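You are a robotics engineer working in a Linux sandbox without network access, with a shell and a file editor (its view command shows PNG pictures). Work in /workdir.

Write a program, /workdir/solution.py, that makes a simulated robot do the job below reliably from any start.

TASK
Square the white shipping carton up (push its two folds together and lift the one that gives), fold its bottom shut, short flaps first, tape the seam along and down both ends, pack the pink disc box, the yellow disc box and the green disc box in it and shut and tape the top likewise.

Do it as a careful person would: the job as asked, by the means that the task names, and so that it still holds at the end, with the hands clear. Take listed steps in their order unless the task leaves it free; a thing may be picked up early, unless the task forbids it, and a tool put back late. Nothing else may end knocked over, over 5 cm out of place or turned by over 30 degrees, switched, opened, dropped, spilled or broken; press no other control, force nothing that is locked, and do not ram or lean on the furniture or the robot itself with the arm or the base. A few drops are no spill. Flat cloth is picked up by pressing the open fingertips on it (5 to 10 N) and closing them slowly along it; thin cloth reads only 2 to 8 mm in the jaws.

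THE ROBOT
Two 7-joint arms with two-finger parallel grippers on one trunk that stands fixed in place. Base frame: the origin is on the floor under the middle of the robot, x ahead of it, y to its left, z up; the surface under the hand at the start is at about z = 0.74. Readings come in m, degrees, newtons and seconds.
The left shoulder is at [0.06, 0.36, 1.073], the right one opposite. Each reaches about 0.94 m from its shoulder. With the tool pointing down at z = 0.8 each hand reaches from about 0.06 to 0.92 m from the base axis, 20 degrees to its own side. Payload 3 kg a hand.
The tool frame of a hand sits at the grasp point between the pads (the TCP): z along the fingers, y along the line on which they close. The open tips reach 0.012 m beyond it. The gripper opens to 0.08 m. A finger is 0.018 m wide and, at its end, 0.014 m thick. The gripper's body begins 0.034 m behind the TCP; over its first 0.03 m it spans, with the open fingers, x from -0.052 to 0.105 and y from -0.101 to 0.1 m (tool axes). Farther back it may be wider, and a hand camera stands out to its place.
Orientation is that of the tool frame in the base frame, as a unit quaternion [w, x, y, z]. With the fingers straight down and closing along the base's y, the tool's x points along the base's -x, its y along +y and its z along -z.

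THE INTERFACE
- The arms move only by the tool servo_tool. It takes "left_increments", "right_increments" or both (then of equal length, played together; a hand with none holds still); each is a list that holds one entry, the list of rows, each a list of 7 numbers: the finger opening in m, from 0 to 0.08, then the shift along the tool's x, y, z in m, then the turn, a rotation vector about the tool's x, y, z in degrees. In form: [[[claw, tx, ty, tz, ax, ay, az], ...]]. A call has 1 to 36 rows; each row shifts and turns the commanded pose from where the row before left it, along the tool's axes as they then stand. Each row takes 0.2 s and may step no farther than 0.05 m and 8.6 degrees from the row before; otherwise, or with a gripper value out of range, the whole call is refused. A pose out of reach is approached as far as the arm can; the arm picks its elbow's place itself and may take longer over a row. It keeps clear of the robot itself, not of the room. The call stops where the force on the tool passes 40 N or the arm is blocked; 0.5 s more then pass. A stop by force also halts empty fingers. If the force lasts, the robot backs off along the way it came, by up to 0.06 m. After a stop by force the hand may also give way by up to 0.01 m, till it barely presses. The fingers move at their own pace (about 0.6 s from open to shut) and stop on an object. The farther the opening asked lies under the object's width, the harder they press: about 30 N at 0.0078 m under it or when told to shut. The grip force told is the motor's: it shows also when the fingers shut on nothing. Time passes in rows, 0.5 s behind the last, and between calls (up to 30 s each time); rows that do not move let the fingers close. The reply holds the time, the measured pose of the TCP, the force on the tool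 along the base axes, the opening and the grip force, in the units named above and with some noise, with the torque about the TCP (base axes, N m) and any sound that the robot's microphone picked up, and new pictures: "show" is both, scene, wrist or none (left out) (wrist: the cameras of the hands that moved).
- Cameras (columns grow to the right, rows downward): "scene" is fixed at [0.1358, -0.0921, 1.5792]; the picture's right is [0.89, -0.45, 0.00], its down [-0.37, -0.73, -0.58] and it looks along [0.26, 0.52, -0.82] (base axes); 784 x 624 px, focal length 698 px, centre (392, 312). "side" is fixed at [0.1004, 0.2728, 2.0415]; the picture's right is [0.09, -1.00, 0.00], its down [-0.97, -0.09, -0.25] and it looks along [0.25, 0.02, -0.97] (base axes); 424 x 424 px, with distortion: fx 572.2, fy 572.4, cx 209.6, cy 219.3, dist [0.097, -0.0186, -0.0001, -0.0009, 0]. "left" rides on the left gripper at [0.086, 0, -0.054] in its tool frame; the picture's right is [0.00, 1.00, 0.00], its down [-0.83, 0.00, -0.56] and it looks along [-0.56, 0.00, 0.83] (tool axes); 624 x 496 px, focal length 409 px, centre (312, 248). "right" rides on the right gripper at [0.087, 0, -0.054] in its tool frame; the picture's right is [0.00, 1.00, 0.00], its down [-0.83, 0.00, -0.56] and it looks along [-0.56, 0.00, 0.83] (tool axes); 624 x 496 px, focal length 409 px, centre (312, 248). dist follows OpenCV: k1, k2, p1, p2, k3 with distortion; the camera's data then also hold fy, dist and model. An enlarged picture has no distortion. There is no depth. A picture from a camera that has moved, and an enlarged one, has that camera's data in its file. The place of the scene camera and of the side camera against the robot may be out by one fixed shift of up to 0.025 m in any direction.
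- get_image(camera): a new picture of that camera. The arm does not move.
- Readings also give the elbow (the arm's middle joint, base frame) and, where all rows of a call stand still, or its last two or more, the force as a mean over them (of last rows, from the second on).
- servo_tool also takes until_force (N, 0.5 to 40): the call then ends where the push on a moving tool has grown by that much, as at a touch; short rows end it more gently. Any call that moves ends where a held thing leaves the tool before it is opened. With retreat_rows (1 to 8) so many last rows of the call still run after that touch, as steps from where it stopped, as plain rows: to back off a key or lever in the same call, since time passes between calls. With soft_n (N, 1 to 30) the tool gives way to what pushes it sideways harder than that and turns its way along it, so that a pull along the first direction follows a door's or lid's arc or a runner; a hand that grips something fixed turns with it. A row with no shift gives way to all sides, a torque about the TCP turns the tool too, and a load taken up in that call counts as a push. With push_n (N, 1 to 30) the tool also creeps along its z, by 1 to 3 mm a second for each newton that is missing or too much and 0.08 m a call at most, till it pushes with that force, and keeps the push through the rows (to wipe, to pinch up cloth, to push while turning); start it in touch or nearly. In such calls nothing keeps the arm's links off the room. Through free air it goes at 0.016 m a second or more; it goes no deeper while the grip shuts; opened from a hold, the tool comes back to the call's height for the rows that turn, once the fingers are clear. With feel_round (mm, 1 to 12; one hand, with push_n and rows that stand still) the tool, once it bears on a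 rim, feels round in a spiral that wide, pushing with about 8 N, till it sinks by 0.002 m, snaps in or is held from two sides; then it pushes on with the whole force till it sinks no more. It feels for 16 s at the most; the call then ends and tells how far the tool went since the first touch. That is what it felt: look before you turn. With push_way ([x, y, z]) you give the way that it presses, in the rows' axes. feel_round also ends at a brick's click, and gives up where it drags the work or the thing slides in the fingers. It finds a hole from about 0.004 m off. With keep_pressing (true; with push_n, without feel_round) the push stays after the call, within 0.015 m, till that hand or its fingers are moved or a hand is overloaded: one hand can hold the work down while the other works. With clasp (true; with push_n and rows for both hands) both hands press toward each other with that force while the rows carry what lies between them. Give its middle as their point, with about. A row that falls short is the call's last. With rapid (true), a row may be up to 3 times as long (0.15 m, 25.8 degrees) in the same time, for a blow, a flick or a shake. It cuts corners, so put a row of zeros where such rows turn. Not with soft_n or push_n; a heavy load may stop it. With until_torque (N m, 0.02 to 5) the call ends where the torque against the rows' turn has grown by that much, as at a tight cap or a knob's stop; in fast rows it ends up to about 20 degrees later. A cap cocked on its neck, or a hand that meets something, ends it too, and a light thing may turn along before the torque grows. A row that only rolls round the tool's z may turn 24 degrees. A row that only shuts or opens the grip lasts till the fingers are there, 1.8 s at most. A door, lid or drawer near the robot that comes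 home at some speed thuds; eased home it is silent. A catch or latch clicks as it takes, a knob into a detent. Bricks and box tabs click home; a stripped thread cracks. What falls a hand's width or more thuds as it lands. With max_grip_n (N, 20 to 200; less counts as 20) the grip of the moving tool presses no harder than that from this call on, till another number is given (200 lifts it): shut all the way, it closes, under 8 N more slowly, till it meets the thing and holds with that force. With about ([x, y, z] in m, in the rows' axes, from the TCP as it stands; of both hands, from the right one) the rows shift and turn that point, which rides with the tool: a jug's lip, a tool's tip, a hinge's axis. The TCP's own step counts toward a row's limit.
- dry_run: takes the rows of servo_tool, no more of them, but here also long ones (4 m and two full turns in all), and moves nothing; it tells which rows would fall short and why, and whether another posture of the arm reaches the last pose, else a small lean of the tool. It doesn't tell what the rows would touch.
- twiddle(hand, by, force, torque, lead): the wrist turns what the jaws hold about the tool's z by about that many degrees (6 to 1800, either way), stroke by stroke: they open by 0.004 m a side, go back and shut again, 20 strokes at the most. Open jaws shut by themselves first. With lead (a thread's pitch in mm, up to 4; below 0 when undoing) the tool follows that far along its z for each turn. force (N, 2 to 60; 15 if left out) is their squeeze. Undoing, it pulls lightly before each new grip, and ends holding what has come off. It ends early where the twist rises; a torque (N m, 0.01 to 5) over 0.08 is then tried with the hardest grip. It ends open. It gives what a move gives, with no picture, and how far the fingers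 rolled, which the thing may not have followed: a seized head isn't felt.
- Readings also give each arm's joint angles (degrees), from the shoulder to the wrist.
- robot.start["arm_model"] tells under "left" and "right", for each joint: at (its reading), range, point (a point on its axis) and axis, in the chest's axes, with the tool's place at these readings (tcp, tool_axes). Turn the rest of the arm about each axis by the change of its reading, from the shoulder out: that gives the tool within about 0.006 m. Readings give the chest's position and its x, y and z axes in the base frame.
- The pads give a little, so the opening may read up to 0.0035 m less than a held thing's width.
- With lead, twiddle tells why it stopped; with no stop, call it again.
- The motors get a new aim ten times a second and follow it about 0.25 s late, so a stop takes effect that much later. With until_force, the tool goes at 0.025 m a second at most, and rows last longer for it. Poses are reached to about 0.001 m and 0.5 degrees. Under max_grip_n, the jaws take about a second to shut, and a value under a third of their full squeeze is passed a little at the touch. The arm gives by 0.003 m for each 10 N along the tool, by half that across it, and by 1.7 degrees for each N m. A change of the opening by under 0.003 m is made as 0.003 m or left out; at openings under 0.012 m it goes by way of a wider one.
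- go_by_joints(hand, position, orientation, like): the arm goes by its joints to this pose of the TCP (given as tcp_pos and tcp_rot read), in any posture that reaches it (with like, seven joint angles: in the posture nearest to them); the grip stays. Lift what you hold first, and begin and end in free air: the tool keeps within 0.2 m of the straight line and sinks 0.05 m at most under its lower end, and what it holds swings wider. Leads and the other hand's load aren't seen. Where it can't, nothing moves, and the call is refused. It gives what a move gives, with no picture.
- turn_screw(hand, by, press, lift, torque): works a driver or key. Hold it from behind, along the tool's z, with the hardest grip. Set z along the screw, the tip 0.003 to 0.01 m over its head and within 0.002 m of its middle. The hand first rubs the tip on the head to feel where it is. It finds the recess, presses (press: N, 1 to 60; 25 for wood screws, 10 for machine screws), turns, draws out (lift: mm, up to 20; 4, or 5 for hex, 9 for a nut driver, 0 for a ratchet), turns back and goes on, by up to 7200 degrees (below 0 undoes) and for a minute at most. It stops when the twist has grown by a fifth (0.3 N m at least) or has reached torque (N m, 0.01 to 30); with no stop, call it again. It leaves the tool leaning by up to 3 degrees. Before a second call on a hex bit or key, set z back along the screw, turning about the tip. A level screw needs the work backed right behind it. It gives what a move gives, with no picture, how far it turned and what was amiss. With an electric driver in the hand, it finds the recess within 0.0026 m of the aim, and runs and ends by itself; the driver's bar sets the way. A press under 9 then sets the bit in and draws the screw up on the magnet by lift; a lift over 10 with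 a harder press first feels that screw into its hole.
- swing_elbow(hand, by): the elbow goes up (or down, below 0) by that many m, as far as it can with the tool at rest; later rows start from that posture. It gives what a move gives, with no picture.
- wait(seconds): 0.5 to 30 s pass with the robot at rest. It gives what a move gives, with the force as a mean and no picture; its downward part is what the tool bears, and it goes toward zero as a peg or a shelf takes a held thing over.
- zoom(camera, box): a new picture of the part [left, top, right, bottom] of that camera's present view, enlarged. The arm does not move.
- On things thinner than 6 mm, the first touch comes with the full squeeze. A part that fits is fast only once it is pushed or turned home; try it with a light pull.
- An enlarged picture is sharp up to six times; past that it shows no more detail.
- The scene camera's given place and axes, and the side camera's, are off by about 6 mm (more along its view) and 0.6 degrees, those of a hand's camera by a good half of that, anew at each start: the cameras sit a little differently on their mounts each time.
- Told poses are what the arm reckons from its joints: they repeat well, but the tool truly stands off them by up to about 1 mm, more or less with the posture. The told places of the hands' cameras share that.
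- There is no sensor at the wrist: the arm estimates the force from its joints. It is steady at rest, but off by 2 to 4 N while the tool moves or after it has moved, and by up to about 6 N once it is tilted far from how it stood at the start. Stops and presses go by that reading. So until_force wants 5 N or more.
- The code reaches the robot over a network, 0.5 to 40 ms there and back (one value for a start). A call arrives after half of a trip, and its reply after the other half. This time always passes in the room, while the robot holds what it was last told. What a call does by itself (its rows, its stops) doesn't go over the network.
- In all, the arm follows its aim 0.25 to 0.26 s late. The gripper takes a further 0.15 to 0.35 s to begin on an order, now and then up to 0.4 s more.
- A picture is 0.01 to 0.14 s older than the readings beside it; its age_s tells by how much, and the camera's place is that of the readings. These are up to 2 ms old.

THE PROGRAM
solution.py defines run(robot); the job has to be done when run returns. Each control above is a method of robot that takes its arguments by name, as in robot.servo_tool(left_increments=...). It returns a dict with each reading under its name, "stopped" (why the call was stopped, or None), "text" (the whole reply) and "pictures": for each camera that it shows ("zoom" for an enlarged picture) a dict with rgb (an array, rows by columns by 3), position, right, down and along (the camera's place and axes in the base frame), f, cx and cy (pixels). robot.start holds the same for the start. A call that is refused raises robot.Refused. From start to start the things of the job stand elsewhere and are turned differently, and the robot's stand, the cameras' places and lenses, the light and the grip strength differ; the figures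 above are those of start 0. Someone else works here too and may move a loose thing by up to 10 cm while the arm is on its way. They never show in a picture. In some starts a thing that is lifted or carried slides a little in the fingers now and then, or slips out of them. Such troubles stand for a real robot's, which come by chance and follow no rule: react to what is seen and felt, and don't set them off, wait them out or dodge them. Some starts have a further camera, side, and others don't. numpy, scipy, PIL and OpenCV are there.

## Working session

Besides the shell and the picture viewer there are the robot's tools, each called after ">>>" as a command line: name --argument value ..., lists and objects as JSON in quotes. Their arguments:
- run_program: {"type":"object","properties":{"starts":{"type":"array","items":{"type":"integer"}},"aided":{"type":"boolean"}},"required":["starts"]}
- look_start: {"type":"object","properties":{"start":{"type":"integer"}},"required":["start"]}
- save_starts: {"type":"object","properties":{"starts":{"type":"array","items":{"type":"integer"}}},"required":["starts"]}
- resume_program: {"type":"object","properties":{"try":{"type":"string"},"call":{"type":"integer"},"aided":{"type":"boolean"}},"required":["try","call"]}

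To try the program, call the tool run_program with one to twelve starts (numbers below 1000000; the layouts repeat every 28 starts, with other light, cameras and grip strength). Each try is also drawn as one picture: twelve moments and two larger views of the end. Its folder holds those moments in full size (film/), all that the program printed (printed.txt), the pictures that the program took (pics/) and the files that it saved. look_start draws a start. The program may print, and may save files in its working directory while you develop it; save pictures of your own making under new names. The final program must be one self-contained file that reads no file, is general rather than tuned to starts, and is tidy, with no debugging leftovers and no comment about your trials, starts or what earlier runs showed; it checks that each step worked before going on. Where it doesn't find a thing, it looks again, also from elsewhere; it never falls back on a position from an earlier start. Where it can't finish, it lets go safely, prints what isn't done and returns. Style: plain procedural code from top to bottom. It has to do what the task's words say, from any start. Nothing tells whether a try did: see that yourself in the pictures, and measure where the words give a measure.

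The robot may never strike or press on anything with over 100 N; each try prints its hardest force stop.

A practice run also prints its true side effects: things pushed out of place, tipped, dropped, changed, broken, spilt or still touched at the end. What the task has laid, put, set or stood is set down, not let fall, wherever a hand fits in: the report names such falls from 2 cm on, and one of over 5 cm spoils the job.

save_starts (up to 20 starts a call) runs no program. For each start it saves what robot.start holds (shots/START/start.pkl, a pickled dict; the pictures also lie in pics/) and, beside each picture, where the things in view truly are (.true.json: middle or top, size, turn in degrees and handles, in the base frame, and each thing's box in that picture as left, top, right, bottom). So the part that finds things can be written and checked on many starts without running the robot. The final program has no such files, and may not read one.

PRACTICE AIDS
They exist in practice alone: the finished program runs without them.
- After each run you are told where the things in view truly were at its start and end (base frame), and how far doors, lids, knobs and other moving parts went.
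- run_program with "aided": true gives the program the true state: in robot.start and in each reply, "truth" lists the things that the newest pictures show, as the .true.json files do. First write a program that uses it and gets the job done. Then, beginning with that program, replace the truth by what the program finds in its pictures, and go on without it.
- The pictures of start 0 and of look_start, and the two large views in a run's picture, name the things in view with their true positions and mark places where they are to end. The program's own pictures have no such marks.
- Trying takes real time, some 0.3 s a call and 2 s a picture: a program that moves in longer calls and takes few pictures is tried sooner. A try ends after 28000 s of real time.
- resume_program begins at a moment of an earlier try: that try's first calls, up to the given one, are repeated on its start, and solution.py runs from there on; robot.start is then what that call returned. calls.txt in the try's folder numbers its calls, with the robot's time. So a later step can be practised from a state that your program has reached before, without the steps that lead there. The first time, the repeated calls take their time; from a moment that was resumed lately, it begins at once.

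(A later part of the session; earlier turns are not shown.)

```bash
cd /workdir && cat src/core.py
```

```text
import itertools
import re

import cv2
import numpy as np
from scipy.spatial import cKDTree
from scipy.spatial.transform import Rotation

X, Y, Z = np.eye(3)
HANDS = ('left', 'right')
SIDE = {'left': 1, 'right': -1}
TABLE, TALLEST = 0.74, 1.01
TIP = np.array([0, 0, 0.012])
EYE = np.array([0.0865, 0, -0.054])
S = {}


class Snag(Exception):
    """A step did not work out."""


# ---------------------------------------------------------------- geometry

def sin(degrees):
    return np.sin(np.radians(degrees))


def cos(degrees):
    return np.cos(np.radians(degrees))


def unit(v):
    return np.array(v, float) / np.linalg.norm(v)


def rot(axis, degrees):
    return Rotation.from_rotvec(unit(axis) * np.radians(degrees)).as_matrix()


def heading(degrees):
    return np.array([cos(degrees), sin(degrees), 0])


def azimuth(v):
    return np.degrees(np.arctan2(v[1], v[0]))


def wrap(degrees, period=360):
    return (degrees + period / 2) % period - period / 2


def turn_between(R0, R1):
    return Rotation.from_matrix(R0.T @ R1).as_rotvec(degrees=True)


def frame(z, x):
    """Axes with this z, and x as near to the given one as can be."""
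    z = unit(z)
    x = unit(x - z * (x @ z))
    return np.column_stack([x, np.cross(z, x), z])


def leaning(way, degrees):
    """The direction that leans from straight down toward a level way."""
    return way * sin(degrees) - Z * cos(degrees)


def tip_at(point, R, opening, tip=TIP):
    """The hand pose that puts a point of the fingers (tool axes) at a place."""
    return point - R @ np.array(tip), R, opening


def moved(pose, by):
    return (pose[0] + by,) + tuple(pose[1:])


def raised(pose, by):
    return moved(pose, by * Z)


def backed(pose, by):
    return moved(pose, -by * pose[1][:, 2])


def between(start, path, step, turn):
    """The poses at even steps from start through each pose of the path, as a list per leg."""
    legs = []
    for end in path:
        by = turn_between(start[1], end[1])
        count = int(np.ceil(max(np.linalg.norm(end[0] - start[0]) / step, np.linalg.norm(by) / turn, 1e-6) - 1e-9))
        legs.append((start, end, by, max(count, 1)))
        start = end
    return legs


def along(leg, share):
    start, end, by, _ = leg
    return start[0] + (end[0] - start[0]) * share, start[1] @ Rotation.from_rotvec(by * share, degrees=True).as_matrix()


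# ---------------------------------------------------------------- moving the hands

def measured(hand):
    w, x, y, z = S['reply'][hand + '_tcp_rot']
    return np.array(S['reply'][hand + '_tcp_pos']), Rotation.from_quat([x, y, z, w]).as_matrix()


def force(hand):
    return np.array(S['reply'][hand + '_ft_force'])


def jaws(hand):
    return S['reply'][hand + '_gripper_width']


def joints(hand):
    return np.array(S['reply'][hand + '_joint angles'], float)


def take_reply(reply):
    S['reply'] = reply
    for line in re.findall(r'heard: (.*)', reply['text']):
        S['heard'] += re.findall(r'[a-z]+', line)
    return reply


def sync(hand):
    S[hand] = measured(hand) + (S[hand][2],)


def keep_off_wall():
    """Raises the left elbow if the servo has let it swing out toward the room's wall."""
    for _ in range(3):
        balls = arm_balls('left', joints('left')[None])[0]
        shoulder, elbow, wrist = balls[1:3].mean(0), balls[5:7].mean(0), balls[WRIST - 1]
        outward = unit(np.cross(Z, wrist - shoulder))
        if wall_gaps(balls)[LINKS:WRIST].min() > 0.022 or (elbow - shoulder) @ outward < 0.02:
            return
        print('SNAG elbow', I(joints('left')))  # dev
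        take_reply(S['robot'].swing_elbow(hand='left', by=0.012))


def servo(left=None, right=None, step=0.04, turn=8, hold=0, **options):
    """Leads the hands through their poses (place, axes, opening), leg by leg together. Tells why it stopped."""
    paths = {h: p if isinstance(p, list) else [p] for h, p in zip(HANDS, (left, right)) if p is not None}
    count = max(len(p) for p in paths.values())
    legs = {h: between(S[h], p + p[-1:] * (count - len(p)), step, turn) for h, p in paths.items()}
    poses = {h: [S[h]] for h in paths}
    for k in range(count):
        rows = max(legs[h][k][3] for h in paths)
        for h in paths:
            poses[h] += [along(legs[h][k], (i + 1) / rows) + (legs[h][k][1][2],) for i in range(rows)]
    for h in paths:
        poses[h] += poses[h][-1:] * hold
    for first in range(0, len(poses[h]) - 1, 36):
        rows = {}
        for h in paths:
            part = poses[h][first:first + 37]
            rows[h + '_increments'] = [[[float(v) for v in (b[2], *(a[1].T @ (b[0] - a[0])), *turn_between(a[1], b[1]))]
                                        for a, b in zip(part, part[1:])]]
            S[h] = part[-1]
        reply = take_reply(S['robot'].servo_tool(**rows, **options))
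        trace(paths, rows)  # dev
        if reply['stopped'] or 'commanded pose' in reply['text']:
            for h in paths:
                sync(h)
        if 'left' in paths:
            keep_off_wall()
        if reply['stopped']:
            return reply['stopped']
    return None


def work(left=None, right=None, **options):
    """A move that may touch things, and must get to its end."""
    stopped = servo(left, right, **options)
    if stopped:
        raise Snag('a move was stopped: ' + stopped)


def move(left=None, right=None, **options):
    """A move through free air; what it misses its end by is made good."""
    work(left, right, **options)
    for hand, path in zip(HANDS, (left, right)):
        for attempt in range(3):
            aim, (place, axes) = S[hand], measured(hand)
            if path is None or np.linalg.norm(aim[0] - place) < 0.002 and np.linalg.norm(turn_between(aim[1], axes)) < 0.8:
                break
            if attempt == 2:
                if np.linalg.norm(aim[0] - place) > 0.01:
                    sync(hand)
                    raise Snag('the %s hand does not reach its place' % hand)
            else:
                sync(hand)
                work(**{hand: aim}, step=0.02, turn=4, hold=1)


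def led(lead, other):
    """The paths of the lead hand, which is the one nearer to the work, and of the other hand, in the order left, right."""
    return (lead, other)[::SIDE[S['lead']]]


def shifted(hand, by):
    return moved(S[hand], by)


def set_jaws(hand, opening, squeeze=200):
    work(**{hand: S[hand][:2] + (opening,)}, hold=3, max_grip_n=squeeze)
    return jaws(hand)


def pause(seconds):
    take_reply(S['robot'].wait(seconds=seconds))


# ---------------------------------------------------------------- choosing the arms' postures

# Balls that cover an arm: its shoulder, then its links, its wrist and its hand from these numbers on.
BALL_RADII = np.array([75, 75, 75, 75, 75, 65, 65, 65, 65, 50, 50, 50, 60, 55, 55, 55, 38, 38, 38, 28, 20]) / 1000
LINKS, WRIST, HAND = 3, 13, 16
TOOL_BALLS = np.array([[0, 0, -.245], [0, 0, -.2], [0, 0, -.15], [0, -.068, -.07], [0, 0, -.07], [0, .068, -.07],
                       [.093, 0, -.068], [0, 0, -.005]])


def arm_chain(hand, Q):
    """Tool places, tool axes, joint points and joint axes for a batch of joint readings."""
    model = S['arms'][hand]
    R, t, points, axes = np.tile(np.eye(3), (len(Q), 1, 1)), np.tile(S['chest'], (len(Q), 1)), [], []
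    for i in range(7):
        axis, point = unit(model['axis'][i]), np.array(model['point'][i])
        points.append(R @ point + t)
        axes.append(R @ axis)
        Ri = Rotation.from_rotvec((Q[:, i:i + 1] - model['at'][i]) * axis, degrees=True).as_matrix()
        t, R = t + np.einsum('nij,nj->ni', R, point - Ri @ point), R @ Ri
    return R @ np.array(model['tcp']) + t, R @ np.array(model['tool_axes']).T, np.stack(points, 1), np.stack(axes, 1)


def arm_balls(hand, Q):
    p, R, points, axes = arm_chain(hand, Q)
    shoulder, upper, elbow, wrist = (points[:, i] for i in (1, 2, 3, 4))
    balls = [shoulder - 0.12 * Z, shoulder + 0.06 * axes[:, 1], shoulder - 0.06 * axes[:, 1]]
    balls += [(shoulder + upper) / 2, upper, elbow + 0.05 * axes[:, 3], elbow - 0.05 * axes[:, 3]]
    forearm = SIDE[hand] * axes[:, 4]
    balls += [wrist + back * forearm for back in (0.3, 0.2)]
    balls += [wrist + back * forearm - 0.085 * axes[:, 5] for back in (0.13, 0.06, 0)] + [wrist]
    return np.concatenate([np.stack(balls, 1), p[:, None] + TOOL_BALLS @ R.transpose(0, 2, 1)], 1)


def arm_solve(hand, Q, place, axes, rounds):
    """Moves each posture to the pose by the least joint motion, as the servo does."""
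    for left in range(rounds, -1, -1):
        p, R, points, joint_axes = arm_chain(hand, Q)
        miss = np.hstack([place - p, 0.3 * Rotation.from_matrix(axes @ R.transpose(0, 2, 1)).as_rotvec()])
        if not left:
            return Q, np.linalg.norm(miss, axis=1)
        J = np.concatenate([np.cross(joint_axes, p[:, None] - points), 0.3 * joint_axes], 2)
        dq = (J @ np.linalg.solve(J.transpose(0, 2, 1) @ J + 1e-4 * np.eye(6), miss[..., None]))[..., 0]
        Q = Q + np.degrees(dq / np.maximum(1, np.abs(dq).max(1, keepdims=True) / 0.4))


def shortfall(room, wanted):
    return np.clip(1 - room / wanted, 0, None) ** 2


def wall_gaps(balls):
    normal, distance = S['wall']
    return distance - balls @ normal - BALL_RADII


def posture_cost(hand, Q, other, paired=False):
    """Grows near the joints' ends, the room's wall, the things on the table and the other arm's balls.
    Hands that work as a pair may come near each other."""
    low, high = np.array(S['arms'][hand]['range']).T
    low[3] = 30
    margin = np.minimum(Q - low, high - Q)
    cost = shortfall(margin, 25).sum(1) + 11 * (margin.min(1) < 2) + 9 * (margin.min(1) < 0) + 0.5 * (Q[:, 2] / 90) ** 2
    balls = arm_balls(hand, Q)
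    to_wall = wall_gaps(balls)
    cost += 6 * shortfall(to_wall[:, LINKS:WRIST].min(1) - 0.004, 0.046) + shortfall(to_wall[:, WRIST:].min(1), 0.03)
    cluttered = (hand == 'left') | (to_wall > S['lane']) & ((balls - S['corner']) @ S['inward'] > -BALL_RADII)
    cost += 3 * shortfall((balls[..., 2] - BALL_RADII - TABLE - 0.09 * cluttered)[:, LINKS:HAND].min(1), 0.04)
    cost += 6 * shortfall(room(balls[:, LINKS:WRIST], S['at'].keys() & {'leaflet', 'standing carton'}) - 0.055, 0.03)
    cost += 0.3 * shortfall(balls[:, 5:7, 2].mean(1) - 1.0, 0.3)
    gaps = np.linalg.norm(balls[:, :, None] - other, axis=3) - BALL_RADII[:, None] - BALL_RADII
    gaps[..., HAND:, HAND:] += 1 if paired else -0.015
    gaps[..., WRIST - 1, :LINKS] -= 0.075
    gap = gaps.min((1, 2))
    return cost + 4 * shortfall(gap, 0.06) + 20 * (gap < 0.004) + 20 * (to_wall[:, LINKS:WRIST].min(1) < 0.01) + 20 * (to_wall[:, WRIST:].min(1) < 0.002)


def follow(hand, Q, path, other):
    """The worst cost of each posture as the servo leads it along the path, and the postures at the path's poses.
    The other arm's balls are given for each pose if the hands work as a pair, or once if it stands still."""
    paired, other = len(other) > 1, np.broadcast_to(other, (len(path),) + other.shape[1:])
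    worst, track = posture_cost(hand, Q, other[0], paired), [Q]
    for k, leg in enumerate(between(path[0], path[1:], 0.04, 10)):
        for i in range(leg[3]):
            share, before = (i + 1) / leg[3], Q
            Q, miss = arm_solve(hand, Q, *along(leg, share), 3)
            jump = np.clip(np.abs(Q - before).max(1) / 22 - 1, 0, None)
            cost = posture_cost(hand, Q, other[k] * (1 - share) + other[k + 1] * share, paired)
            worst = np.maximum(worst, cost + 1000 * miss * (miss > 0.001) + 3 * jump)
        track.append(Q)
    return worst, np.stack(track, 1)


def postures(hand, pose):
    """A spread of the postures that reach a pose."""
    low, high = np.array(S['arms'][hand]['range']).T
    spread = (-60, -30, 0, 30, 60)
    Q = np.array([joints(hand)] + [[a, 25, b, 120, c, 55, 0] for a in spread for b in spread for c in (-110, -40, 40, 110)])
    twist = Rotation.from_matrix(arm_chain(hand, Q)[1].transpose(0, 2, 1) @ pose[1]).as_quat()
    Q[:, 6] -= SIDE[hand] * np.degrees(2 * np.arctan2(twist[:, 2], twist[:, 3]))
    Q, miss = arm_solve(hand, Q, pose[0], pose[1], 20)
    Q = wrap(Q - (low + high) / 2) + (low + high) / 2
    Q = Q[(miss < 0.001) & (Q > low).all(1) & (Q < high).all(1)]
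    return Q[np.unique(np.round(Q / 8), axis=0, return_index=True)[1]]


def to_shoulder(hand, places):
    return (S['chest'] + S['arms'][hand]['point'][0] - places) * (1, 1, 0)


def other_arm(hand):
    other = HANDS[hand == 'left']
    return arm_balls(other, joints(other)[None])


def other_shoulder(hand):
    return other_arm(hand) + 9 * (np.arange(len(BALL_RADII)) >= LINKS)[:, None]


def plan(hand, path, standing, working=None):
    """The ways to get to the path's first pose, the best first: (rank, postures along the path, whether by the joints).
    The other arm's balls are given as it stands meanwhile, and as it then works along the path, if it does.
    A posture ranks worse if the path would go badly from one just beside it."""
    now, Q = joints(hand)[None], postures(hand, path[0])
    at_rest = posture_cost(hand, now, standing[0])[0]
    way, track = follow(hand, now, [S[hand], path[0]], standing)
    start, ways = measured(hand)[0], np.zeros(len(Q))
    for share in np.linspace(0.1, 0.9, 7) if len(Q) else ():
        midway = now + (Q - now) * share
        place = arm_chain(hand, midway)[0]
        stray = np.linalg.norm(place - start - (path[0][0] - start) * share, axis=1)
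        sunk = min(start[2], path[0][0][2]) - place[:, 2]
        ways = np.maximum(ways, posture_cost(hand, midway, standing[0]) + 2 * (stray > 0.18) + 2 * (sunk > 0.045))
    effort = np.append(0.25 + 0.07 * (np.abs(Q - now)[:, :6].sum(1) / 90) ** 2, 0)
    other = standing if working is None else working
    cost, tracks = follow(hand, np.vstack([Q, track[:, -1]]), path, other)
    rank = cost + effort + 0.7 * np.clip(np.append(ways, way) - np.maximum(cost, at_rest), 0, None)
    best = np.argsort(rank)[:12]
    nudged = arm_solve(hand, np.vstack([tracks[best, 0] + (0, 0, by, 0, 0, 0, 0) for by in (-9, 9)]), *path[0][:2], 4)[0]
    rank[best] += 0.1 * np.clip(follow(hand, nudged, path, other)[0].reshape(2, -1).max(0) - cost[best], 0, 30)
    return [(rank[k], tracks[k], k < len(Q)) for k in best[np.argsort(rank[best])] if rank[k] < 15]


def clear_height(axes):
    """How high the tool must be, turned this way, for the whole hand to pass over all that stands on the table."""
    return TALLEST + 0.07 - ((TOOL_BALLS @ axes.T)[:, 2] - BALL_RADII[-len(TOOL_BALLS):]).min()


def above(hand, pose):
    """The pose at that height; drawn toward the shoulder if the arm does not stretch so far up there."""
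    pose = raised(pose, max(0, clear_height(pose[1]) - pose[0][2]))
    back = to_shoulder(hand, pose[0])
    for by in np.arange(0, 0.09, 0.02) if np.linalg.norm(back) > 0.68 else ():
        if len(postures(hand, moved(pose, (by - 0.012) * unit(back)))):
            return moved(pose, by * unit(back))
    return pose


def rise(*hands):
    low = {h: above(h, S[h]) for h in hands if clear_height(S[h][1]) > S[h][0][2] + 0.005}
    if low:
        work(**low)


def travel(hand, pose, ways):
    """Takes the first of these ways that the robot will go. Gives the postures planned from there on."""
    x, y, z, w = Rotation.from_matrix(pose[1]).as_quat()
    for rank, track, by_joints in ways[:6]:
        if by_joints:
            try:
                reply = take_reply(S['robot'].go_by_joints(hand=hand, position=pose[0].tolist(), like=track[0].tolist(),
                                                           orientation=[float(v) for v in (w, x, y, z)]))
            except S['robot'].Refused:
                continue
            sync(hand)
            if reply['stopped']:
                raise Snag('a move was stopped: ' + reply['stopped'])
        move(**{hand: pose})
        trace_plan(hand, rank, by_joints, track)  # dev
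        return track
    raise Snag('the %s arm has no posture for the next move' % hand)


def apart(right, left, distance=0.32):
    """The right hand's pose, taken so far to its side that both hands can turn freely."""
    ahead, aside, _ = (left[0] - right[0]) @ rot(Z, S['work'][2])
    by = np.sqrt(distance ** 2 - ahead ** 2) - aside if abs(ahead) < distance else 0
    return moved(right, -max(by, 0) * heading(S['work'][2] + 90))


def reach_both(*choices, dislike=0):
    """Takes both hands over the first poses of two paths that are gone in step, in postures that suit the whole paths.
    Of several such pairs, each disliked by so much more than the one before, it takes the easiest, and tells which."""
    rise(*HANDS)
    found = []
    for ahead, distance in ((0, 0.32), (0.1, 0.32), (0, 0.22)):
        for k, (left, right) in enumerate(choices):
            left, right = [above('left', left[0])] * 2 + left, [above('right', right[0])] + right
            right.insert(0, apart(moved(right[0], ahead * heading(S['work'][2])), left[0], distance))
            alone = [arm_balls('right', track) for _, track, _ in plan('right', right, other_shoulder('right'))[:1]]
            for rank, track, _ in [way for beside in alone + [None] * len(alone)
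                                   for way in plan('left', left, other_shoulder('left'), beside)[:2]]:
                ways = plan('right', right, other_arm('right'), arm_balls('left', track))
                found += [(rank + ways[0][0] + (distance < 0.3) + dislike * k, k, left, right, ways)] if ways else []
        if found and min(entry[0] for entry in found) < 4.5:
            break
    if not found:
        raise Snag('the arms have no postures for the next move')
    _, best, left, right, ways = min(found, key=lambda entry: entry[0])
    track = travel('right', right[0], ways)
    travel('left', left[0], plan('left', left, other_arm('left'), arm_balls('right', track)))
    move(right=right[1])
    return best


def looking(target, way, slope, distance):
    """The hand pose whose camera sees the target along a level way, so many degrees downward."""
    axes = frame(leaning(way, 56 - slope), -way)
    return target - distance * leaning(way, 90 - slope) - axes @ EYE, axes, 0.08


def reach(hand, *paths):
    """Takes the hand over the first pose of a path, in a posture that suits the whole path; if need be by a detour.
    Of several paths it takes the first that is easy for the arm, or else the easiest, and tells which."""
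    rise(hand)
    found = []
    for detour in (0 * Z, -0.12 * S['wall'][0], 0.1 * S['inward']):
        for k, path in enumerate(paths):
            top = above(hand, path[0])
            over = [moved(top, detour), top]
            ways = plan(hand, over + path, other_arm(hand))
            found += [(ways[0][0] + 0.2 * k + 0.3 * detour.any(), k, over, ways)] if ways else []
            if ways and found[-1][0] < 1.5:
                break
        if found and min(entry[0] - 0.2 * entry[1] for entry in found) < 2.5:
            break
    if not found:
        raise Snag('the %s arm has no posture for the next move' % hand)
    _, best, over, ways = min(found, key=lambda entry: entry[0])
    travel(hand, over[0], ways)
    if (over[0][0] != over[1][0]).any():
        move(**{hand: over[1]})
    return best


def hand_balls(poses):
    return np.vstack([place + TOOL_BALLS @ axes.T for place, axes, _ in poses])


def park(*hands, clear_of=()):
    """Each hand goes to its own side, from where it looks at the work; farther back if the other hand is to take some poses."""
    rise(*hands)
    if 'right' in hands and np.linalg.norm(apart(S['right'], S['left'])[0] - S['right'][0]) > 0:
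        work(right=apart(S['right'], S['left']))
    x, y, yaw = S['work']
    for hand in sorted(hands, reverse=True):
        views = [looking(np.array([x, y, TABLE + 0.14]), heading(yaw - aside * SIDE[hand]), slope - 50 * more, distance + more)
                 for more in ((0.14, 0.07, 0) if clear_of else (0,))
                 for aside, slope, distance in ((55, 52, 0.48), (40, 49, 0.5), (70, 55, 0.48), (85, 62, 0.48), (25, 42, 0.52), (15, 35, 0.6))]
        if clear_of:
            views.sort(key=lambda view: -min(cKDTree(hand_balls(clear_of)).query(hand_balls([view]))[0].min(), 0.19))
        reach(hand, *([view] for view in views))


def make_way(hand, path):
    park(HANDS[hand == 'left'], clear_of=[above(hand, path[0])] + path)


def strain(hand, path):
    """The least that a path asks of an arm, if the other arm is out of the way."""
    path = [above(hand, path[0])] + path
    Q = postures(hand, path[0])
    return follow(hand, Q, path, other_shoulder(hand))[0].min() if len(Q) else np.inf


def reach_either(options):
    """Of several (hand, path), takes a hand over the start of one that is easy for it. Gives that one."""
    loads = [strain(hand, path) + 0.1 * k for k, (hand, path) in enumerate(options)]
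    hand = options[np.argmin(loads)][0]
    paths = [options[k][1] for k in np.argsort(loads) if options[k][0] == hand]
    make_way(hand, paths[0])
    return hand, paths[reach(hand, *paths)]


def begin(robot):
    S.update(robot=robot, arms=robot.start['arm_model'], chest=np.array(robot.start['chest position']),
             heard=[], wall=(Y, 9.0), lane=0, casts={}, mounts=np.zeros((2, 6)), at={}, held={})
    take_reply(robot.start)
    for hand in HANDS:
        S[hand] = measured(hand) + (min(jaws(hand), 0.08),)
```

```bash
cd /workdir && for s in 92 94 95; do echo "#### $s"; head -c 3500 runs/111_start$s/log.txt; done
```

```text
#### 92
== 0 look the table over t=0 call=0 g=0 cpu=0
   table 818,84,-45
  see pink 756,-80,-22 q0.76 err -1,1,0
  see yell 874,-198,94 q0.76 err 0,2,1
  see gree 912,-91,126 q0.73 err 0,3,-1
  see tapegun 495,-640,310 q0.87 
  see leaf 820,-480,-49 q0.92 
  see flatcart 627,-345,318 q0.63 err 1,2,0
== 1 bring the flat carton within reach t=6 call=8 g=2 cpu=10
   work 628,-269,-12 8.0+1.7 n=28 gaps 44,67,157,37,22 0.2,0.0,0.0,0.1,0.1,0.1,0.0,0.0,0.0,1.0
   flat 575,-330,-25 1.4+2.2 n=27 gaps 45,100,164,17,90 0.3,1.9,0.0
  see gree 832,84,0 q0.00 err 75,165,22
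  see gree 913,-94,127 q0.78 err 1,0,0
SNAG Trouble while trying to bring the flat carton within reach: the right arm has no posture for the next move.
   <snag> lw=2 | C 673,-295,741 yaw -132 tilt 0
[snag] t=46.0 | L p=494,48,1282 e=0,0,0 F=0,0,1 q=24,-10,8,101,8,79,-35 | R p=760,-165,1096 e=0,0,1 F=-2,0,0 q=5,41,17,54,-8,90,39
   work 628,-269,-12 8.0+1.7 n=28 gaps 44,67,157,37,22 0.2,0.0,0.0,0.1,0.1,0.1,0.0,0.0,0.0,1.0
   flat 575,-330,-25 1.4+2.2 n=27 gaps 45,100,163,17,90 0.3,1.9,0.0
   route 627,-345,318 601,-338,327 601,-338,327 575,-330,335
  again flatcart 627,-344,318 q0.63 err 1,3,0
  see flatcart 577,-331,-25 q0.62 err 0,2,0
     truth  | C 607,-270,741 yaw -115 tilt 0
== 2 square the carton up t=105 call=37 g=6 cpu=116
   reach left rank 2.2 s 43,42,-3,52,2,85,105 -> 35,59,12,53,20,62,97 
  again flatcart 575,-331,-25 q0.62 err -3,2,0
  see lyinslee 598,-284,-25,17,-4,4,-1,1 q0.51 err -1,2,0
     truth  lw=72 | C 629,-222,838 yaw -115 tilt 72
== 3 stand it bottom up t=196 call=59 g=8 cpu=120
   reach right rank 1.6 J 26,-41,6,164,-79,53,-84 -> 16,31,-22,82,14,93,-175 
  again lyinslee 596,-289,-26,18,-2,4,-3,3 q0.52 err -3,-3,-1
   stand right 24
  see stanslee 628,-264,-11,3,0,0,0,-1 q0.52 err 0,2,1
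     truth  rw=87 | C 647,-197,860 yaw 168 tilt 90
== 4 fold the short bottom flaps t=234 call=78 g=10 cpu=124
  again stanslee 627,-264,-12,3,-1,1,0,-1 q0.48 err -2,2,0
[shorts] t=252.4 | L p=580,-245,915 e=-1,-1,3 F=-2,-1,3 g=0.0 | R p=677,-284,913 e=1,0,1 F=-1,0,5 g=0.0
  see stanslee 634,-265,-15,3,63,62,-2,-2 q0.54 err 0,2,1
     flaps 3,63,63,-2,-1
     truth  rbf=65 rw=87 lbf=63 | C 657,-199,860 yaw 164 tilt 90
== 5 fold the long bottom flaps t=284 call=94 g=12 cpu=128
  again stanslee 634,-265,-15,3,64,65,-2,-2 q0.56 err -1,2,1
[A] t=305.1 | L p=641,-237,929 e=-1,-3,2 F=0,-3,4 | R p=626,-301,916 e=1,1,0 F=-1,3,4
[longs] t=317.1 | L p=642,-238,927 e=-1,-3,3 F=-1,-2,5 | R p=627,-294,926 e=1,2,2 F=-4,2,8
  see stanslee 635,-265,-15,3,79,82,51,52 q0.58 err 0,2,0
     flaps 3,79,83,51,52
     truth  bbf=53 fbf=53 rbf=89 rw=87 lbf=89 | C 657,-199,860 yaw 165 tilt 90
== 6 tape the bottom t=348 call=114 g=14 cpu=132
  see tapegun 494,-639,310 q0.84 
  again stanslee 637,-267,-15,3,79,87,54,51 q0.67 err 2,0,0
  again tapegun 493,-641,311 q0.91 err 1,0,0
   gun: tcp in gun axes [-32.3 -17.9  33.5] tilt 1 yaw off 0.6 grip 26.2 told [-28.  -18.5  52. ]
     !! t=480.7 heard: snap
    119,40:-1 119,40:-1 118,40:-2 116,40:1 114,40:1 113,40:2R 113,25:1 111,25:2R 111,8:1R 94,16:-4 94,14:-3 94,12:-1 94,10:4R 78,10:3R 55,9:3R 30,9:4R 0,9:4R 30,9:2g22RR 60,9:5R 94,9:3RR 121,2:-2 119,8:-2 119,8:-3 118,8:-3 116,8:-4 114,8:-4 113,8:-7 111,8:-8R 111,25:-6R 111,40:-7R 112,40:-3g22 112,40:-5g22 112,40:-6g22S
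[down] t=504.8 | R p=459,-629,774 e=0,0,0 F=-1,-1,-2 g=21.8
  see stanslee 638,-265,-13,3,79,84,68,68 q0.51 err -1,2,0
     truth  rbf=90 fbf=90 bbf=90 rw=87 lbf=90 | C 658,-198,860 yaw 167 t#### 94
== 0 look the table over t=0 call=0 g=0 cpu=0
   table 419,539,0
  see pink 527,450,157 q0.70 err -1,0,1
  see yell 519,247,124 q0.76 err -1,-1,0
  see gree 634,448,117 q0.76 err -1,0,-1
  see tapegun 615,-162,16 q0.83 
  see leaf 868,177,-6 q0.94 
  see flatcart 706,96,342 q0.65 
== 1 bring the flat carton within reach t=5 call=8 g=2 cpu=10
   work 587,101,0 0.7+0.3 n=3 gaps 46,24,46,40,94 0.0,0.1,0.0,0.0,0.0,0.0,0.0,0.0,0.0,0.1
   flat 524,134,5 1.8+1.7 n=12 gaps 53,-14,62,21,171 0.8,0.9,0.0
  see yell 519,247,124 q0.78 err -1,-1,0
  again yell 519,247,124 q0.87 err -1,-1,0
   shift yellow 519,247,124 539,227,139 askew 0
  again yell 519,247,124 q0.87 err -1,-1,0
  see yell 539,226,140 q0.76 err 0,-1,0
   route 706,96,342 740,140,354 740,140,354 524,134,365
  again flatcart 704,95,342 q0.63 
     !! t=86.8 heard: thud, thud
  see flatcart 526,134,6 q0.61 err -2,-1,0
     truth  | C 520,204,741 yaw -84 tilt 0
== 2 square the carton up t=93 call=41 g=8 cpu=46
  again flatcart 527,134,6 q0.64 
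  see lyinslee 521,185,6,17,-3,0,2,1 q0.64 err -1,-1,0
     truth  lw=72 | C 515,257,838 yaw -84 tilt 72
== 3 stand it bottom up t=185 call=63 g=10 cpu=50
  again lyinslee 520,186,6,17,-3,0,0,1 q0.55 err -2,0,0
   stand right 24
  see stanslee 587,103,0,2,0,0,0,-1 q0.56 err 0,-1,0
     truth  rw=87 | C 591,175,860 yaw 180 tilt 90
== 4 fold the short bottom flaps t=222 call=80 g=12 cpu=54
   reach right rank 1.5 J 29,-18,9,138,-8,48,-24 -> 40,25,6,114,-53,29,23 
  again stanslee 587,102,0,3,-1,1,0,-1 q0.47 err 0,-1,0
[shorts] t=242.8 | L p=640,112,914 e=2,-1,2 F=0,1,3 g=0.0 | R p=536,94,914 e=-1,1,3 F=-1,1,5 g=0.0
  see stanslee 589,103,4,-2,62,63,-2,-2 q0.59 err -1,-1,0
     flaps -2,62,63,-2,-2
     truth  rbf=65 lbf=62 rw=92 | C 582,175,860 yaw -176 tilt 90
== 5 fold the long bottom flaps t=274 call=97 g=14 cpu=58
  again stanslee 590,104,4,-2,61,63,-2,-2 q0.54 err 0,0,0
[A] t=295.8 | L p=587,140,916 e=1,-1,0 F=1,-2,2 | R p=590,76,930 e=-1,4,3 F=-1,3,6
[longs] t=307.8 | L p=588,134,925 e=1,-2,2 F=1,0,4 | R p=591,74,927 e=-1,3,4 F=0,1,6
  see stanslee 589,104,5,0,86,80,52,52 q0.66 err -1,0,0
     flaps 0,87,80,52,52
     truth  fbf=52 bbf=52 rbf=87 rw=90 lbf=87 | C 584,176,860 yaw -175 tilt 90
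== 6 tape the bottom t=339 call=117 g=16 cpu=62
  see tapegun 614,-162,16 q0.85 
   reach right rank 1.6 s 21,5,-6,106,0,80,-1 -> 24,9,-6,110,1,74,1 
   reach left rank 1.7 s -20,-7,48,121,6,64,30 -> -16,20,31,124,51,38,-114 
  again stanslee 589,103,4,0,86,81,51,53 q0.72 err -1,-2,-1
  again tapegun 615,-163,16 q0.91 err -1,-2,-1
   gun: tcp in gun axes [-32.9 -18.   32.2] tilt 0 yaw off -0.0 grip 38.1 told [-28.  -18.5  52. ]
     !! t=466.1 heard: snap
    119,40:-2 119,40:-2 118,40:-1 116,40:0 114,40:0 113,40:1 111,40:2R 111,25:2R 111,8:2R 94,16:-2 94,14:4R 78,12:4R 55,12:6R 30,12:6R 0,12:5R 30,12:8RR 60,12:8R 94,12:6RR 121,2:-2 119,8:-3 119,8:-3 118,8:-3 116,8:-3 114,8:-4 113,8:-6R 113,25:-5 111,25:-7R 111,40:-7R 112,40:-3 112,40:-3S
[down] t=492.3 | R p=594,-191,772 e=0,0,0 F=-1,0,-4 g=21.9
  see stanslee 591,104,6,0,90,90,70,72 q0.57 err -1,-1,1
     truth  fbf=90 rbf=90 bbf=90 rw=90 lbf=90 | C 585,176,860 yaw -175 tilt 90
     tape [1.0, 1.0]
     tape [0.67, 1.0]
     tape [1.0]
== 7 put the tape gun back t=512 call=190 g=21 cpu=70
== 8 lay the carton down t=512 call=190 g=21 cpu=70
   steep 50
  see lyincart 588,100,1,0,-2,2,4,-1 q0.61 err -2,0,1
     truth  rw=90 rbf=90 bbf=90 fbf=90 | C 589,172,843 yaw -90 tilt 90
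== 9 stand it upright t=563 call#### 95
== 0 look the table over t=0 call=0 g=0 cpu=1
   table 320,539,0
  see pink 402,439,132 q0.72 err -1,0,-1
  see yell 470,312,48 q0.68 err 0,0,1
  see gree 679,365,43 q0.69 err 0,0,0
  see tapegun 523,-146,19 q0.87 
  see leaf 828,193,-1 q0.93 
  see flatcart 583,141,321 q0.65 
== 1 bring the flat carton within reach t=5 call=7 g=2 cpu=10
   work 541,119,0 0.2+0.2 n=5 gaps 89,46,70,32,107 0.0,0.0,0.0,0.0,0.0,0.0,0.0,0.0,0.0,0.0
   flat 649,239,0 2.7+1.0 n=15 gaps 91,25,-12,41,56 0.0,0.9,0.1
  see gree 679,365,43 q0.67 err 0,0,0
  again gree 679,365,43 q0.65 err 0,0,0
   shift green 679,365,43 679,385,43 askew 0
  again gree 678,365,43 q0.66 err -1,0,0
  see gree 682,385,43 q0.70 err 1,0,0
   route 583,141,321 616,140,341 616,140,341 649,239,360
  again flatcart 584,140,322 q0.63 
  see flatcart 646,234,-1 q0.65 
     truth 
== 2 square the carton up t=96 call=39 g=8 cpu=46
  again flatcart 647,233,-1 q0.64 err -1,-1,0
     !! t=112.5 stopped in row 16 (left hand): the force on the tool passed its limit at 40 N (the readings are from after the stop); the commande
SNAG Trouble while trying to square the carton up: a move was stopped: stopped in row 16 (left hand): the force on the tool passed its limit at 40 N (the readings are from after the stop); the commanded pose is now the measured one.
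   <snag> rw=2 | C 649,304,741 yaw -91 tilt 0
[snag] t=112.5 | L p=649,426,827 e=0,0,0 F=0,-1,0 q=-2,29,-4,118,4,34,81 | R p=644,44,827 e=0,0,0 F=1,0,-2 q=33,46,2,87,-2,47,-54
  see flatcart 648,233,-1 q0.66 
     truth 
SNAG It has not worked to square the carton up.
  again flatcart 647,233,-1 q0.63 
     !! t=149.6 stopped in row 17 (left hand): the force on the tool passed its limit at 44 N (the readings are from after the stop); the commande
SNAG Trouble while trying to square the carton up: a move was stopped: stopped in row 17 (left hand): the force on the tool passed its limit at 44 N (the readings are from after the stop); the commanded pose is now the measured one.
   <snag> rw=2
[snag] t=149.6 | L p=655,425,826 e=0,0,0 F=2,-1,3 q=0,29,-6,118,6,31,79 | R p=646,42,806 e=0,0,0 F=2,0,-2 q=33,48,2,86,-2,46,-54
  see flatcart 648,234,-1 q0.66 err 0,0,0
     truth  | C 649,304,741 yaw -91 tilt 0
SNAG It has not worked to square the carton up.
  again flatcart 648,233,-1 q0.64 
     !! t=188.4 stopped in row 16 (left hand): the force on the tool passed its limit at 40 N (the readings are from after the stop); the commande
SNAG Trouble while trying to square the carton up: a move was stopped: stopped in row 16 (left hand): the force on the tool passed its limit at 40 N (the readings are from after the stop); the commanded pose is now the measured one.
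   <snag> rw=2
[snag] t=188.4 | L p=655,425,826 e=0,0,0 F=-1,-2,4 q=-1,29,-5,118,5,32,80 | R p=645,42,813 e=0,0,0 F=3,-1,-3 q=33,47,2,87,-2,46,-54
  see flatcart 648,233,-1 q0.66 err 0,-1,0
     truth  | C 649,304,741 yaw -91 tilt 0
SNAG It has not worked to square the carton up.
  again flatcart 647,233,-1 q0.64 
     !! t=226.1 stopped in row 17 (left hand): the force on the tool passed its limit at 54 N (the readings are from after the stop); the commande
SNAG Trouble while trying to square the carton up: a move was stopped: stopped in row 17 (left hand): the force on the tool passed its limit at 54 N (the readings are from after the stop); the commanded pose is now the measured one.
   <snag> rw=2
[snag] t=226.1 | L p=657,424,826 e=0,0,0 F=0,0,5 q=0,30,-6,118,6,31,78 | R p=645,41,807 e=0,0,0 F=2,-1
```

```bash
cd /workdir && cat t30.py; cat t31.py; cat geo.py; cat sim.py; ls runs/111_start95 | head -40; tail -c 2500 runs/111_start92/log.txt
```

```text
from t5 import *
import geo; G=geo.g
f=fresh(83%28); st=pickle.load(open('runs/106_start83/state06.pkl','rb')); S.update(st); S['offline']=1; S['robot']=f
f.q['left']=np.array([-9,-57,-4,135,6,98,-66.]); f.q['right']=np.array([2,-30,33,124,18,79,-26.]); f.cmd={}
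take_reply(f.wait(seconds=1))
for h in HANDS: sync(h)
A=S['at']; S['gun place']=A['tape gun']; A['tape gun']=np.array([.756,.023,200]); print({k:I(v[:3]*(1e3,1e3,1)) for k,v in A.items()})
goal=handier_place('tape gun'); print(goal); gun=A['tape gun']
for lean in ():
  print(lean,[(a,int(1e3*room(hand_points(gun_press(gun,a,lean)),other_things('tape gun')))) for a in range(0,360,15) if room(hand_points(gun_press(gun,a,lean)),other_things('tape gun'))>-.02])
P=dragging_paths('tape gun',goal); print(len(P),[round(strain('right',p),1) for p in P])
print(room(placed(GUN_OUTLINE,gun),['leaflet']),room(placed(np.array([[.03,0,.057]]),gun),['leaflet']))
from t5 import *
import geo; G=geo.g
f=fresh(0); st=pickle.load(open('runs/106_start84/state08.pkl','rb')); S.update(st); S['offline']=1; S['robot']=f
f.q['left']=np.array([-26,-63,18,145,20,95,-65.]); f.q['right']=np.array([33,-24,14,123,7,77,-16.]); f.cmd={}
take_reply(f.wait(seconds=1))
for h in HANDS: sync(h)
print(S['wall'],S['lane'],S['at']['leaflet'])
for yaw in (12,9,6,3):
  pose=carton().copy(); pose[2]=yaw; place=lying_place(S['work'])
  left,right=[first + path[::3] for first, path in zip(clasping_paths(pose), tipping_paths(pose, place, 0))]
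  print('yaw',yaw,'strain',strain('left',left),strain('right',right))
  for ahead,distance in ((0,.32),(.1,.32),(0,.22)):
    l, r = [above('left', left[0])] * 2 + left, [above('right', right[0])] + right
    r.insert(0, apart(moved(r[0], ahead * heading(S['work'][2])), l[0], distance))
    P=plan('left', l, other_shoulder('left')); print(' ',ahead,distance,'left',[round(float(p[0]),1) for p in P[:4]],[[round(float(w[0]),1) for w in plan('right',r,other_arm('right'),arm_balls('left',p[1]))[:1]] for p in P[:2]])
  if yaw==12:
    Q=postures('left',l[0]); c,tr=follow('left',Q,l,other_shoulder('left')); why('left',tr[c.argmin()]); print(c.min())
    Q=postures('right',r[0]); c,tr=follow('right',Q,r,other_shoulder('right')); why('right',tr[c.argmin()]); print(c.min())
import numpy as np, itertools
from off import load
g,_=load(quiet=True); globals().update({k:v for k,v in g.items() if k not in ('print',)})
def box(x,y,z,R=np.eye(3),t=np.zeros(3),name=''):
    lo,hi=np.array([x,y,z]).T; return (t+R@((lo+hi)/2),R,(hi-lo)/2,name)
def hand(pose,fingers=True):
    p,R,o=pose
    b=[((-.021,.021),(-.102,.102),(-.064,-.034),'body'),((-.03,.03),(-.1,.1),(-.1,-.064),'body2'),((-.052,-.02),(-.022,.022),(-.08,-.045),'block'),
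       ((.075,.111),(-.019,.019),(-.085,-.05),'cam'),((.03,.09),(-.008,.008),(-.115,-.075),'stalk'),((-.045,.045),(-.045,.045),(-.29,-.1),'link')]
    if fingers: b+=[((-.009,.009),(o/2,o/2+.014),(-.034,.012),'f1'),((-.009,.009),(-o/2-.014,-o/2),(-.034,.012),'f2')]
    return [box(x,y,z,R,p,n) for x,y,z,n in b]
U=np.array([v for v in itertools.product(np.linspace(-1,1,11),repeat=3) if sum(abs(np.array(v))==1)>=2])
def pts(b): return b[0]+(U*b[2])@b[1].T
def sd(P,b):
    q=np.abs((P-b[0])@b[1])-b[2]; return np.linalg.norm(np.maximum(q,0),axis=1)+np.minimum(q.max(1),0)
def sat(a,b):
    ax=np.vstack([a[1].T,b[1].T,np.cross(a[1].T[:,None],b[1].T[None]).reshape(-1,3)]); n=np.linalg.norm(ax,axis=1); ax=ax[n>1e-6]/n[n>1e-6,None]
    return (np.abs(ax@(a[0]-b[0]))-np.abs(ax@a[1])@a[2]-np.abs(ax@b[1])@b[2]).max()
def gap(A,B): return min((round(sat(a,b)*1000,1),a[3],b[3]) for a in A for b in B)
def flap(rim,inward,half,width,angle,drop=0,name='flap'):
    d=sin(angle)*inward+cos(angle)*Z; side=np.cross(Z,inward); R=np.column_stack([d,side,np.cross(d,side)])
    return box((0,.07),(-width,width),(-.0015,.0015),R,rim-half*inward-drop*Z,name)
def walls(rim,ahead,h=0.1):
    R=np.column_stack([ahead,np.cross(Z,ahead),Z])
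    return [box((-.103,.103),(s*.0715-.0015,s*.0715+.0015),(-h,0),R,rim,'long') for s in (1,-1)]+[box((s*.1015-.0015,s*.1015+.0015),(-.073,.073),(-h,-.0035),R,rim,'short') for s in (1,-1)]
from off import Fake
NB='col s1 s2 sh up el el f3 f2 b13 b6 b0 wr t245 t2 t15 hb hb hb cam tip'.split()
def fresh(start=22):
    f=Fake(g,start); begin(f); S['plans']=0; return f
def why(hand,track,other=None):
    low,high=np.array(S['arms'][hand]['range']).T; low[3]=25
    for k,q in enumerate(track):
        a=arm_balls(hand,q[None])[0]; m=np.minimum(q-low,high-q); w=S['wall'][1]-a@S['wall'][0]-BALL_RADII
        s='  %s %-30s lim q%d %2d wall %s %d low %d'%(hand[0],I(q),m.argmin()+1,m.min(),NB[w.argmin()],w.min()*1000,((a[:,2]-BALL_RADII)[:13].min()-TABLE)*1000)
        if other is not None:
            b=other[min(k,len(other)-1)]; G=np.linalg.norm(a[:,None]-b[None],axis=2)-BALL_RADII[:,None]-BALL_RADII; G[13:,13:]=1
            i,j=np.unravel_index(G.argmin(),G.shape); s+=' gap %s-%s %d'%(NB[i],NB[j],G.min()*1000)
        print(s)
def best_pair(left,right,show=True):
    found=[]
    for way in plan('left',left,other_arm('left')+[0,-5,0])[:5]:
        found+=[(way[0]+s[0],way,s) for s in plan('right',right,arm_balls('left',way[1]))[:1]]
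    if not found: return 99
    c,l,r=min(found,key=lambda e:e[0])
    if show: print('ranks %.1f %.1f'%(l[0],r[0])); why('left',l[1]); why('right',r[1],arm_balls('left',l[1]))
    return c
"""Offline kinematic run of the whole job: python3 sim.py [-v] [-s seed] layouts"""
import sys,os,time,pickle,traceback
args=sys.argv[1:]; VERB='-v' in args; args=[a for a in args if a!='-v']; SEED=0; LASTK=99
if '-s' in args: i=args.index('-s'); SEED=int(args[i+1]); del args[i:i+2]
if '-l' in args: i=args.index('-l'); LASTK=int(args[i+1]); del args[i:i+2]
sys.argv=sys.argv[:1]
from t5 import *
import geo; G=geo.g
def sim(s):
    S.clear(); S['offline']=1; f=fresh(s); S.update(pickle.load(open('v/layouts.pkl','rb'))[s]); S['plans']=0; out=[]; rng=np.random.default_rng(s+100*SEED); t0=time.time(); A=S['at']
    if SEED:
        for n in COLOURS+('tape gun','flat carton'): A[n]=A[n]+rng.normal(0,1,3)*(.006,.006,3)
    st=dict(k=0,bad={},n=0)
    def P(*a):
        t=' '.join(str(x) for x in a)
        if VERB or any(w in t for w in ('SNAG','work ','flat ','shift','stand ')) and 'not done' not in t: out.append('[%d]'%st['k']+t.replace('Trouble while trying to ','')[:1700 if 'TRACK' in t else 170])
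    def flag(kind,v,worse=min):
        k=(st['k'],kind); st['bad'][k]=worse(st['bad'].get(k,v),v)
    def watch(f):
        B={h:arm_balls(h,f.q[h][None])[0] for h in HANDS}
        g=np.linalg.norm(B['left'][:,None]-B['right'],axis=2)-BALL_RADII[:,None]-BALL_RADII; g[HAND:,HAND:]=1
        if g.min()<.008: flag('arms',int(g.min()*1e3))
        if os.environ.get('QK')==str(st['k']) and np.abs(f.q['left']-st.get('ql',0)).max()>6: st['ql']=f.q['left']; out.append('Q '+I(f.q['left'])+' p '+I(f.pose('left')[0]*1e3))
        for h in HANDS:
            w=(S['wall'][1]-B[h]@S['wall'][0]-BALL_RADII)[LINKS:].min()
            if w<.004: flag('wall',int(w*1e3))
            lo,hi=np.array(S['arms'][h]['range']).T; m=np.minimum(f.q[h]-lo,hi-f.q[h])
            if m.min()<1: flag(h[0]+'lim%d'%(m.argmin()+1),int(m.min()))
            if h in f.cmd:
                e=np.linalg.norm(f.pose(h)[0]-f.cmd[h][0])
                if e>.003 and f.cmd[h][0][2]<1.06 or e>.045: flag(h[0]+'miss',int(e*1e3),max)
    f.watch=watch
    def tp(hand,rank,byj,track):
        if rank>3: flag(hand[0]+'rank',round(float(rank),1),max)
        if os.environ.get('QK')==str(st['k']) and hand=='left': P('   TRACK',' | '.join(I(q) for q in track))
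        if VERB: P('   reach',hand,'%.1f'%rank,'J' if byj else 's',I(track[0]),'->',I(track[-1]))
    def find(*guesses,sights=None):
        next(iter(sights or [0]),None); name,pose=guesses[0]; pose=np.array(pose,float)
        if len(guesses)>1 and name not in BOXES:
            pose[:3]+=rng.normal(0,1,3)*(.003,.003,1)
            if name=='standing sleeve' and st['k']==4: pose[2]+=3
            if st['k']==14 and 1: pose[:2]-=.012*heading(pose[2])[:2]
            if st['k']==15: pose[:2]-=.01*heading(pose[2]+90)[:2]
            if name=='flat carton': pose[2]=guesses[0][1][2]+rng.normal(0,1.5)
        A[name]=pose; return name,[0]
    def force(h):
        st['n']+=h=='left'; return heading(S['work'][2]+90)*st['n']*6*(h=='left')
    def roll(top,ahead,*keys):
        G['work'](right=[rolling(top,ahead,*k) for k in keys],step=0.01,turn=6); w,h,l=keys[-1]
        r=['rip']*int(abs(w)<.1115 and h<.0125)+['snap']*int(w>0 and h<-.03 and l<=28); S['heard']+=r; return r
    def is_packed(c): G['park'](*HANDS); del A[c]; return True
    def fit_flaps(v,sh,pose,fl): return pose
    def set_jaws(h,o,*a): G['work'](**{h:S[h][:2]+(o,)}); return o
    G.update(print=P,trace=lambda *h:None,trace_plan=tp,find=find,look=lambda *h:[0],seen_again=lambda n,*h:A[n],grip=lambda h,*a:set_jaws(h,0.),
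             force=force,roll=roll,fit_flaps=fit_flaps,refine=lambda v,s,p,r:p,shows_tape=lambda *a:True,brief=lambda T:'',trouble=lambda:None,gun_check=lambda:None,gun_now=lambda:None)
    G.setdefault('plan0',G['plan']); PL=[]
    def plan_spy(*a): PL.append(a); return G['plan0'](*a)
    G['plan']=plan_spy
    def explain(hand,path,standing,working=None):
        now=joints(hand)[None]; Q=postures(hand,path[0]); other=standing if working is None else working
        P('PLAN',hand,'now',I(now[0]),'to',I(path[0][0]*1e3),'n=%d'%len(Q),'paired' if working is not None else '','servo way %.1f'%follow(hand,now,[S[hand],path[0]],standing)[0][0])
        if len(Q):
            c,tr=follow(hand,Q,path,other); k=c.argmin(); mid=now+(Q[k]-now)*np.linspace(.1,.9,7)[:,None]
            P('  cost %.1f jway %s'%(c[k],I(posture_cost(hand,mid,standing[0]))),'along',I([posture_cost(hand,q[None],other[min(i,len(other)-1)],len(other)>1)[0] for i,q in enumerate(tr[k])]))
            geo.print=P; cs=[posture_cost(hand,q[None],other[min(i,len(other)-1)],len(other)>1)[0] for i,q in enumerate(tr[k])]; i=int(np.argmax(cs)); why(hand,tr[k][i:i+1],other[min(i,len(other)-1):]); why(hand,mid[posture_cost(hand,mid,standing[0]).argmax()][None],standing)
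    S.update(T={},slots=SLOTS,form='flat carton',work=np.r_[placed(np.array([0.2,-0.43,0]),A['wall'])[:2],A['wall'][2]])
    res='ok'; S['lead']=HANDS[int(S['work'][1] < -0.1)]
    try:
        G['park'](*HANDS)
        for k,step in enumerate(G['STEPS']):
            if k==0 or k>LASTK: continue
            st['k']=k; step=list(step)
            if step[2] is G['is_packed']: step[2]=is_packed
            st['failed']=0
            try: step[1](*step[3:]); ok=step[2] is None or step[2](*step[3:])
            except Snag as e:
                P('SNAG',e); ok=False
                if VERB:
                    for a in PL[-3:]: explain(*a)
            if not ok: res='FAIL %d'%k; break
    except Exception: res='CRASH '+traceback.format_exc()
    bad=' '.join('%d:%s=%s'%(k,n,v) for (k,n),v in st['bad'].items())
    if VERB: return '\n'.join(['%2d %s'%(s,res)]+out+[bad])
    short=' '.join(' '.join(o.split()[1:4]) if 'SNAG' not in o else o for o in out).replace('work','W').replace('flat','F').replace('shift ','').replace('stand ','').replace('right ','R').replace('left ','L')
    return '%2d %s %.0fs | %s | %s'%(s,res,time.time()-t0,short,bad)
if __name__=='__main__':
    L=[int(a) for a in args] or [k for k in range(28) if k not in (8,25)]
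    with Pool(2) as Pl:
        for r in Pl.imap(sim,L,1): print(r,flush=True)
calls.txt
film
film.png
g01.pkl
g02.pkl
g03.pkl
g04.pkl
g05.pkl
g06.pkl
g07.pkl
g08.pkl
g09.pkl
g10.pkl
g11.pkl
g12.pkl
g13.pkl
g14.pkl
g15.pkl
g16.pkl
g17.pkl
g18.pkl
g19.pkl
g20.pkl
g21.pkl
g22.pkl
g23.pkl
log.txt
pics
printed.txt
s01_snag.pkl
s01_snag.png
s02_snag.pkl
s02_snag.png
s03_snag.pkl
s03_snag.png
s04_snag.pkl
s04_snag.png
s05_snag.pkl
s05_snag.png
solution.py
n box.
  see gree 832,84,0 q0.00 err -80,178,-37
  see gree 913,-94,127 q0.77 err 1,0,0
SNAG Trouble while trying to pack the green box: the right arm has no posture for the next move.
   <snag> ftf=-60 rw=87 btf=-60 rbf=90 fbf=90 bbf=90 lbf=90 | C 638,-198,791 yaw -12 tilt 90
[snag] t=894.8 | L p=494,47,1282 e=0,0,0 F=-1,-2,-1 q=10,-10,21,101,10,80,-37 | R p=761,-164,1094 e=0,1,-1 F=-2,0,1 q=4,42,20,54,-10,90,40
  see stancart 628,-266,-11,-3,1,-1,-58,-58 q0.65 err 1,2,1
     truth  ftf=-60 btf=-60 | C 638,-198,791 yaw -12 tilt 90
     inside [0.0, 0.0]
     inside [0.0]
SNAG It has not worked to pack the green box.
  see gree 832,84,0 q0.00 err -80,178,-37
  see gree 912,-94,127 q0.76 err 0,0,0
SNAG Trouble while trying to pack the green box: the right arm has no posture for the next move.
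   <snag> ftf=-60 rw=87 btf=-60 rbf=90 fbf=90 bbf=90 lbf=90 | C 638,-198,791 yaw -12 tilt 90
[snag] t=924.6 | L p=493,46,1282 e=-1,-1,0 F=1,-1,-1 q=9,-10,22,101,10,80,-37 | R p=761,-165,1096 e=0,-1,1 F=-2,-1,0 q=1,42,25,54,-13,90,41
  see stancart 628,-266,-11,-2,2,0,-58,-58 q0.65 err 1,2,1
     truth  ftf=-60 btf=-60 | C 638,-198,791 yaw -12 tilt 90
     inside [0.0, 0.0]
     inside [0.0]
SNAG It has not worked to pack the green box.
  see gree 832,84,0 q0.00 err -80,178,-37
  see gree 912,-94,127 q0.77 err 0,0,0
SNAG Trouble while trying to pack the green box: the right arm has no posture for the next move.
   <snag> ftf=-60 rw=87 btf=-60 rbf=90 fbf=90 bbf=90 lbf=90 | C 638,-198,791 yaw -12 tilt 90
[snag] t=953.3 | L p=493,48,1283 e=0,1,1 F=-1,-1,-1 q=8,-11,22,101,10,80,-38 | R p=760,-163,1095 e=0,1,0 F=-2,0,1 q=0,43,27,54,-14,91,41
  see stancart 628,-266,-11,-2,1,0,-58,-58 q0.65 err 1,2,1
     truth  ftf=-60 btf=-60 | C 638,-198,791 yaw -12 tilt 90
     inside [0.0, 0.0]
     inside [0.0]
SNAG It has not worked to pack the green box.
  see gree 832,84,0 q0.00 err -80,178,-37
  see gree 912,-94,127 q0.77 err 0,0,0
SNAG Trouble while trying to pack the green box: the right arm has no posture for the next move.
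   <snag> ftf=-60 rw=87 btf=-60 rbf=90 fbf=90 bbf=90 lbf=90 | C 638,-198,791 yaw -12 tilt 90
[snag] t=983.4 | L p=494,47,1282 e=0,-1,0 F=0,0,-2 q=8,-10,23,101,11,80,-37 | R p=760,-163,1095 e=0,1,0 F=-3,-1,1 q=-3,44,32,55,-17,91,43
  see stancart 628,-266,-11,-3,2,0,-57,-59 q0.65 err 1,3,1
     truth  ftf=-60 btf=-60 | C 638,-198,791 yaw -12 tilt 90
     inside [0.0, 0.0]
     inside [0.0]
SNAG It has not worked to pack the green box.
FAILED pack the green box
```

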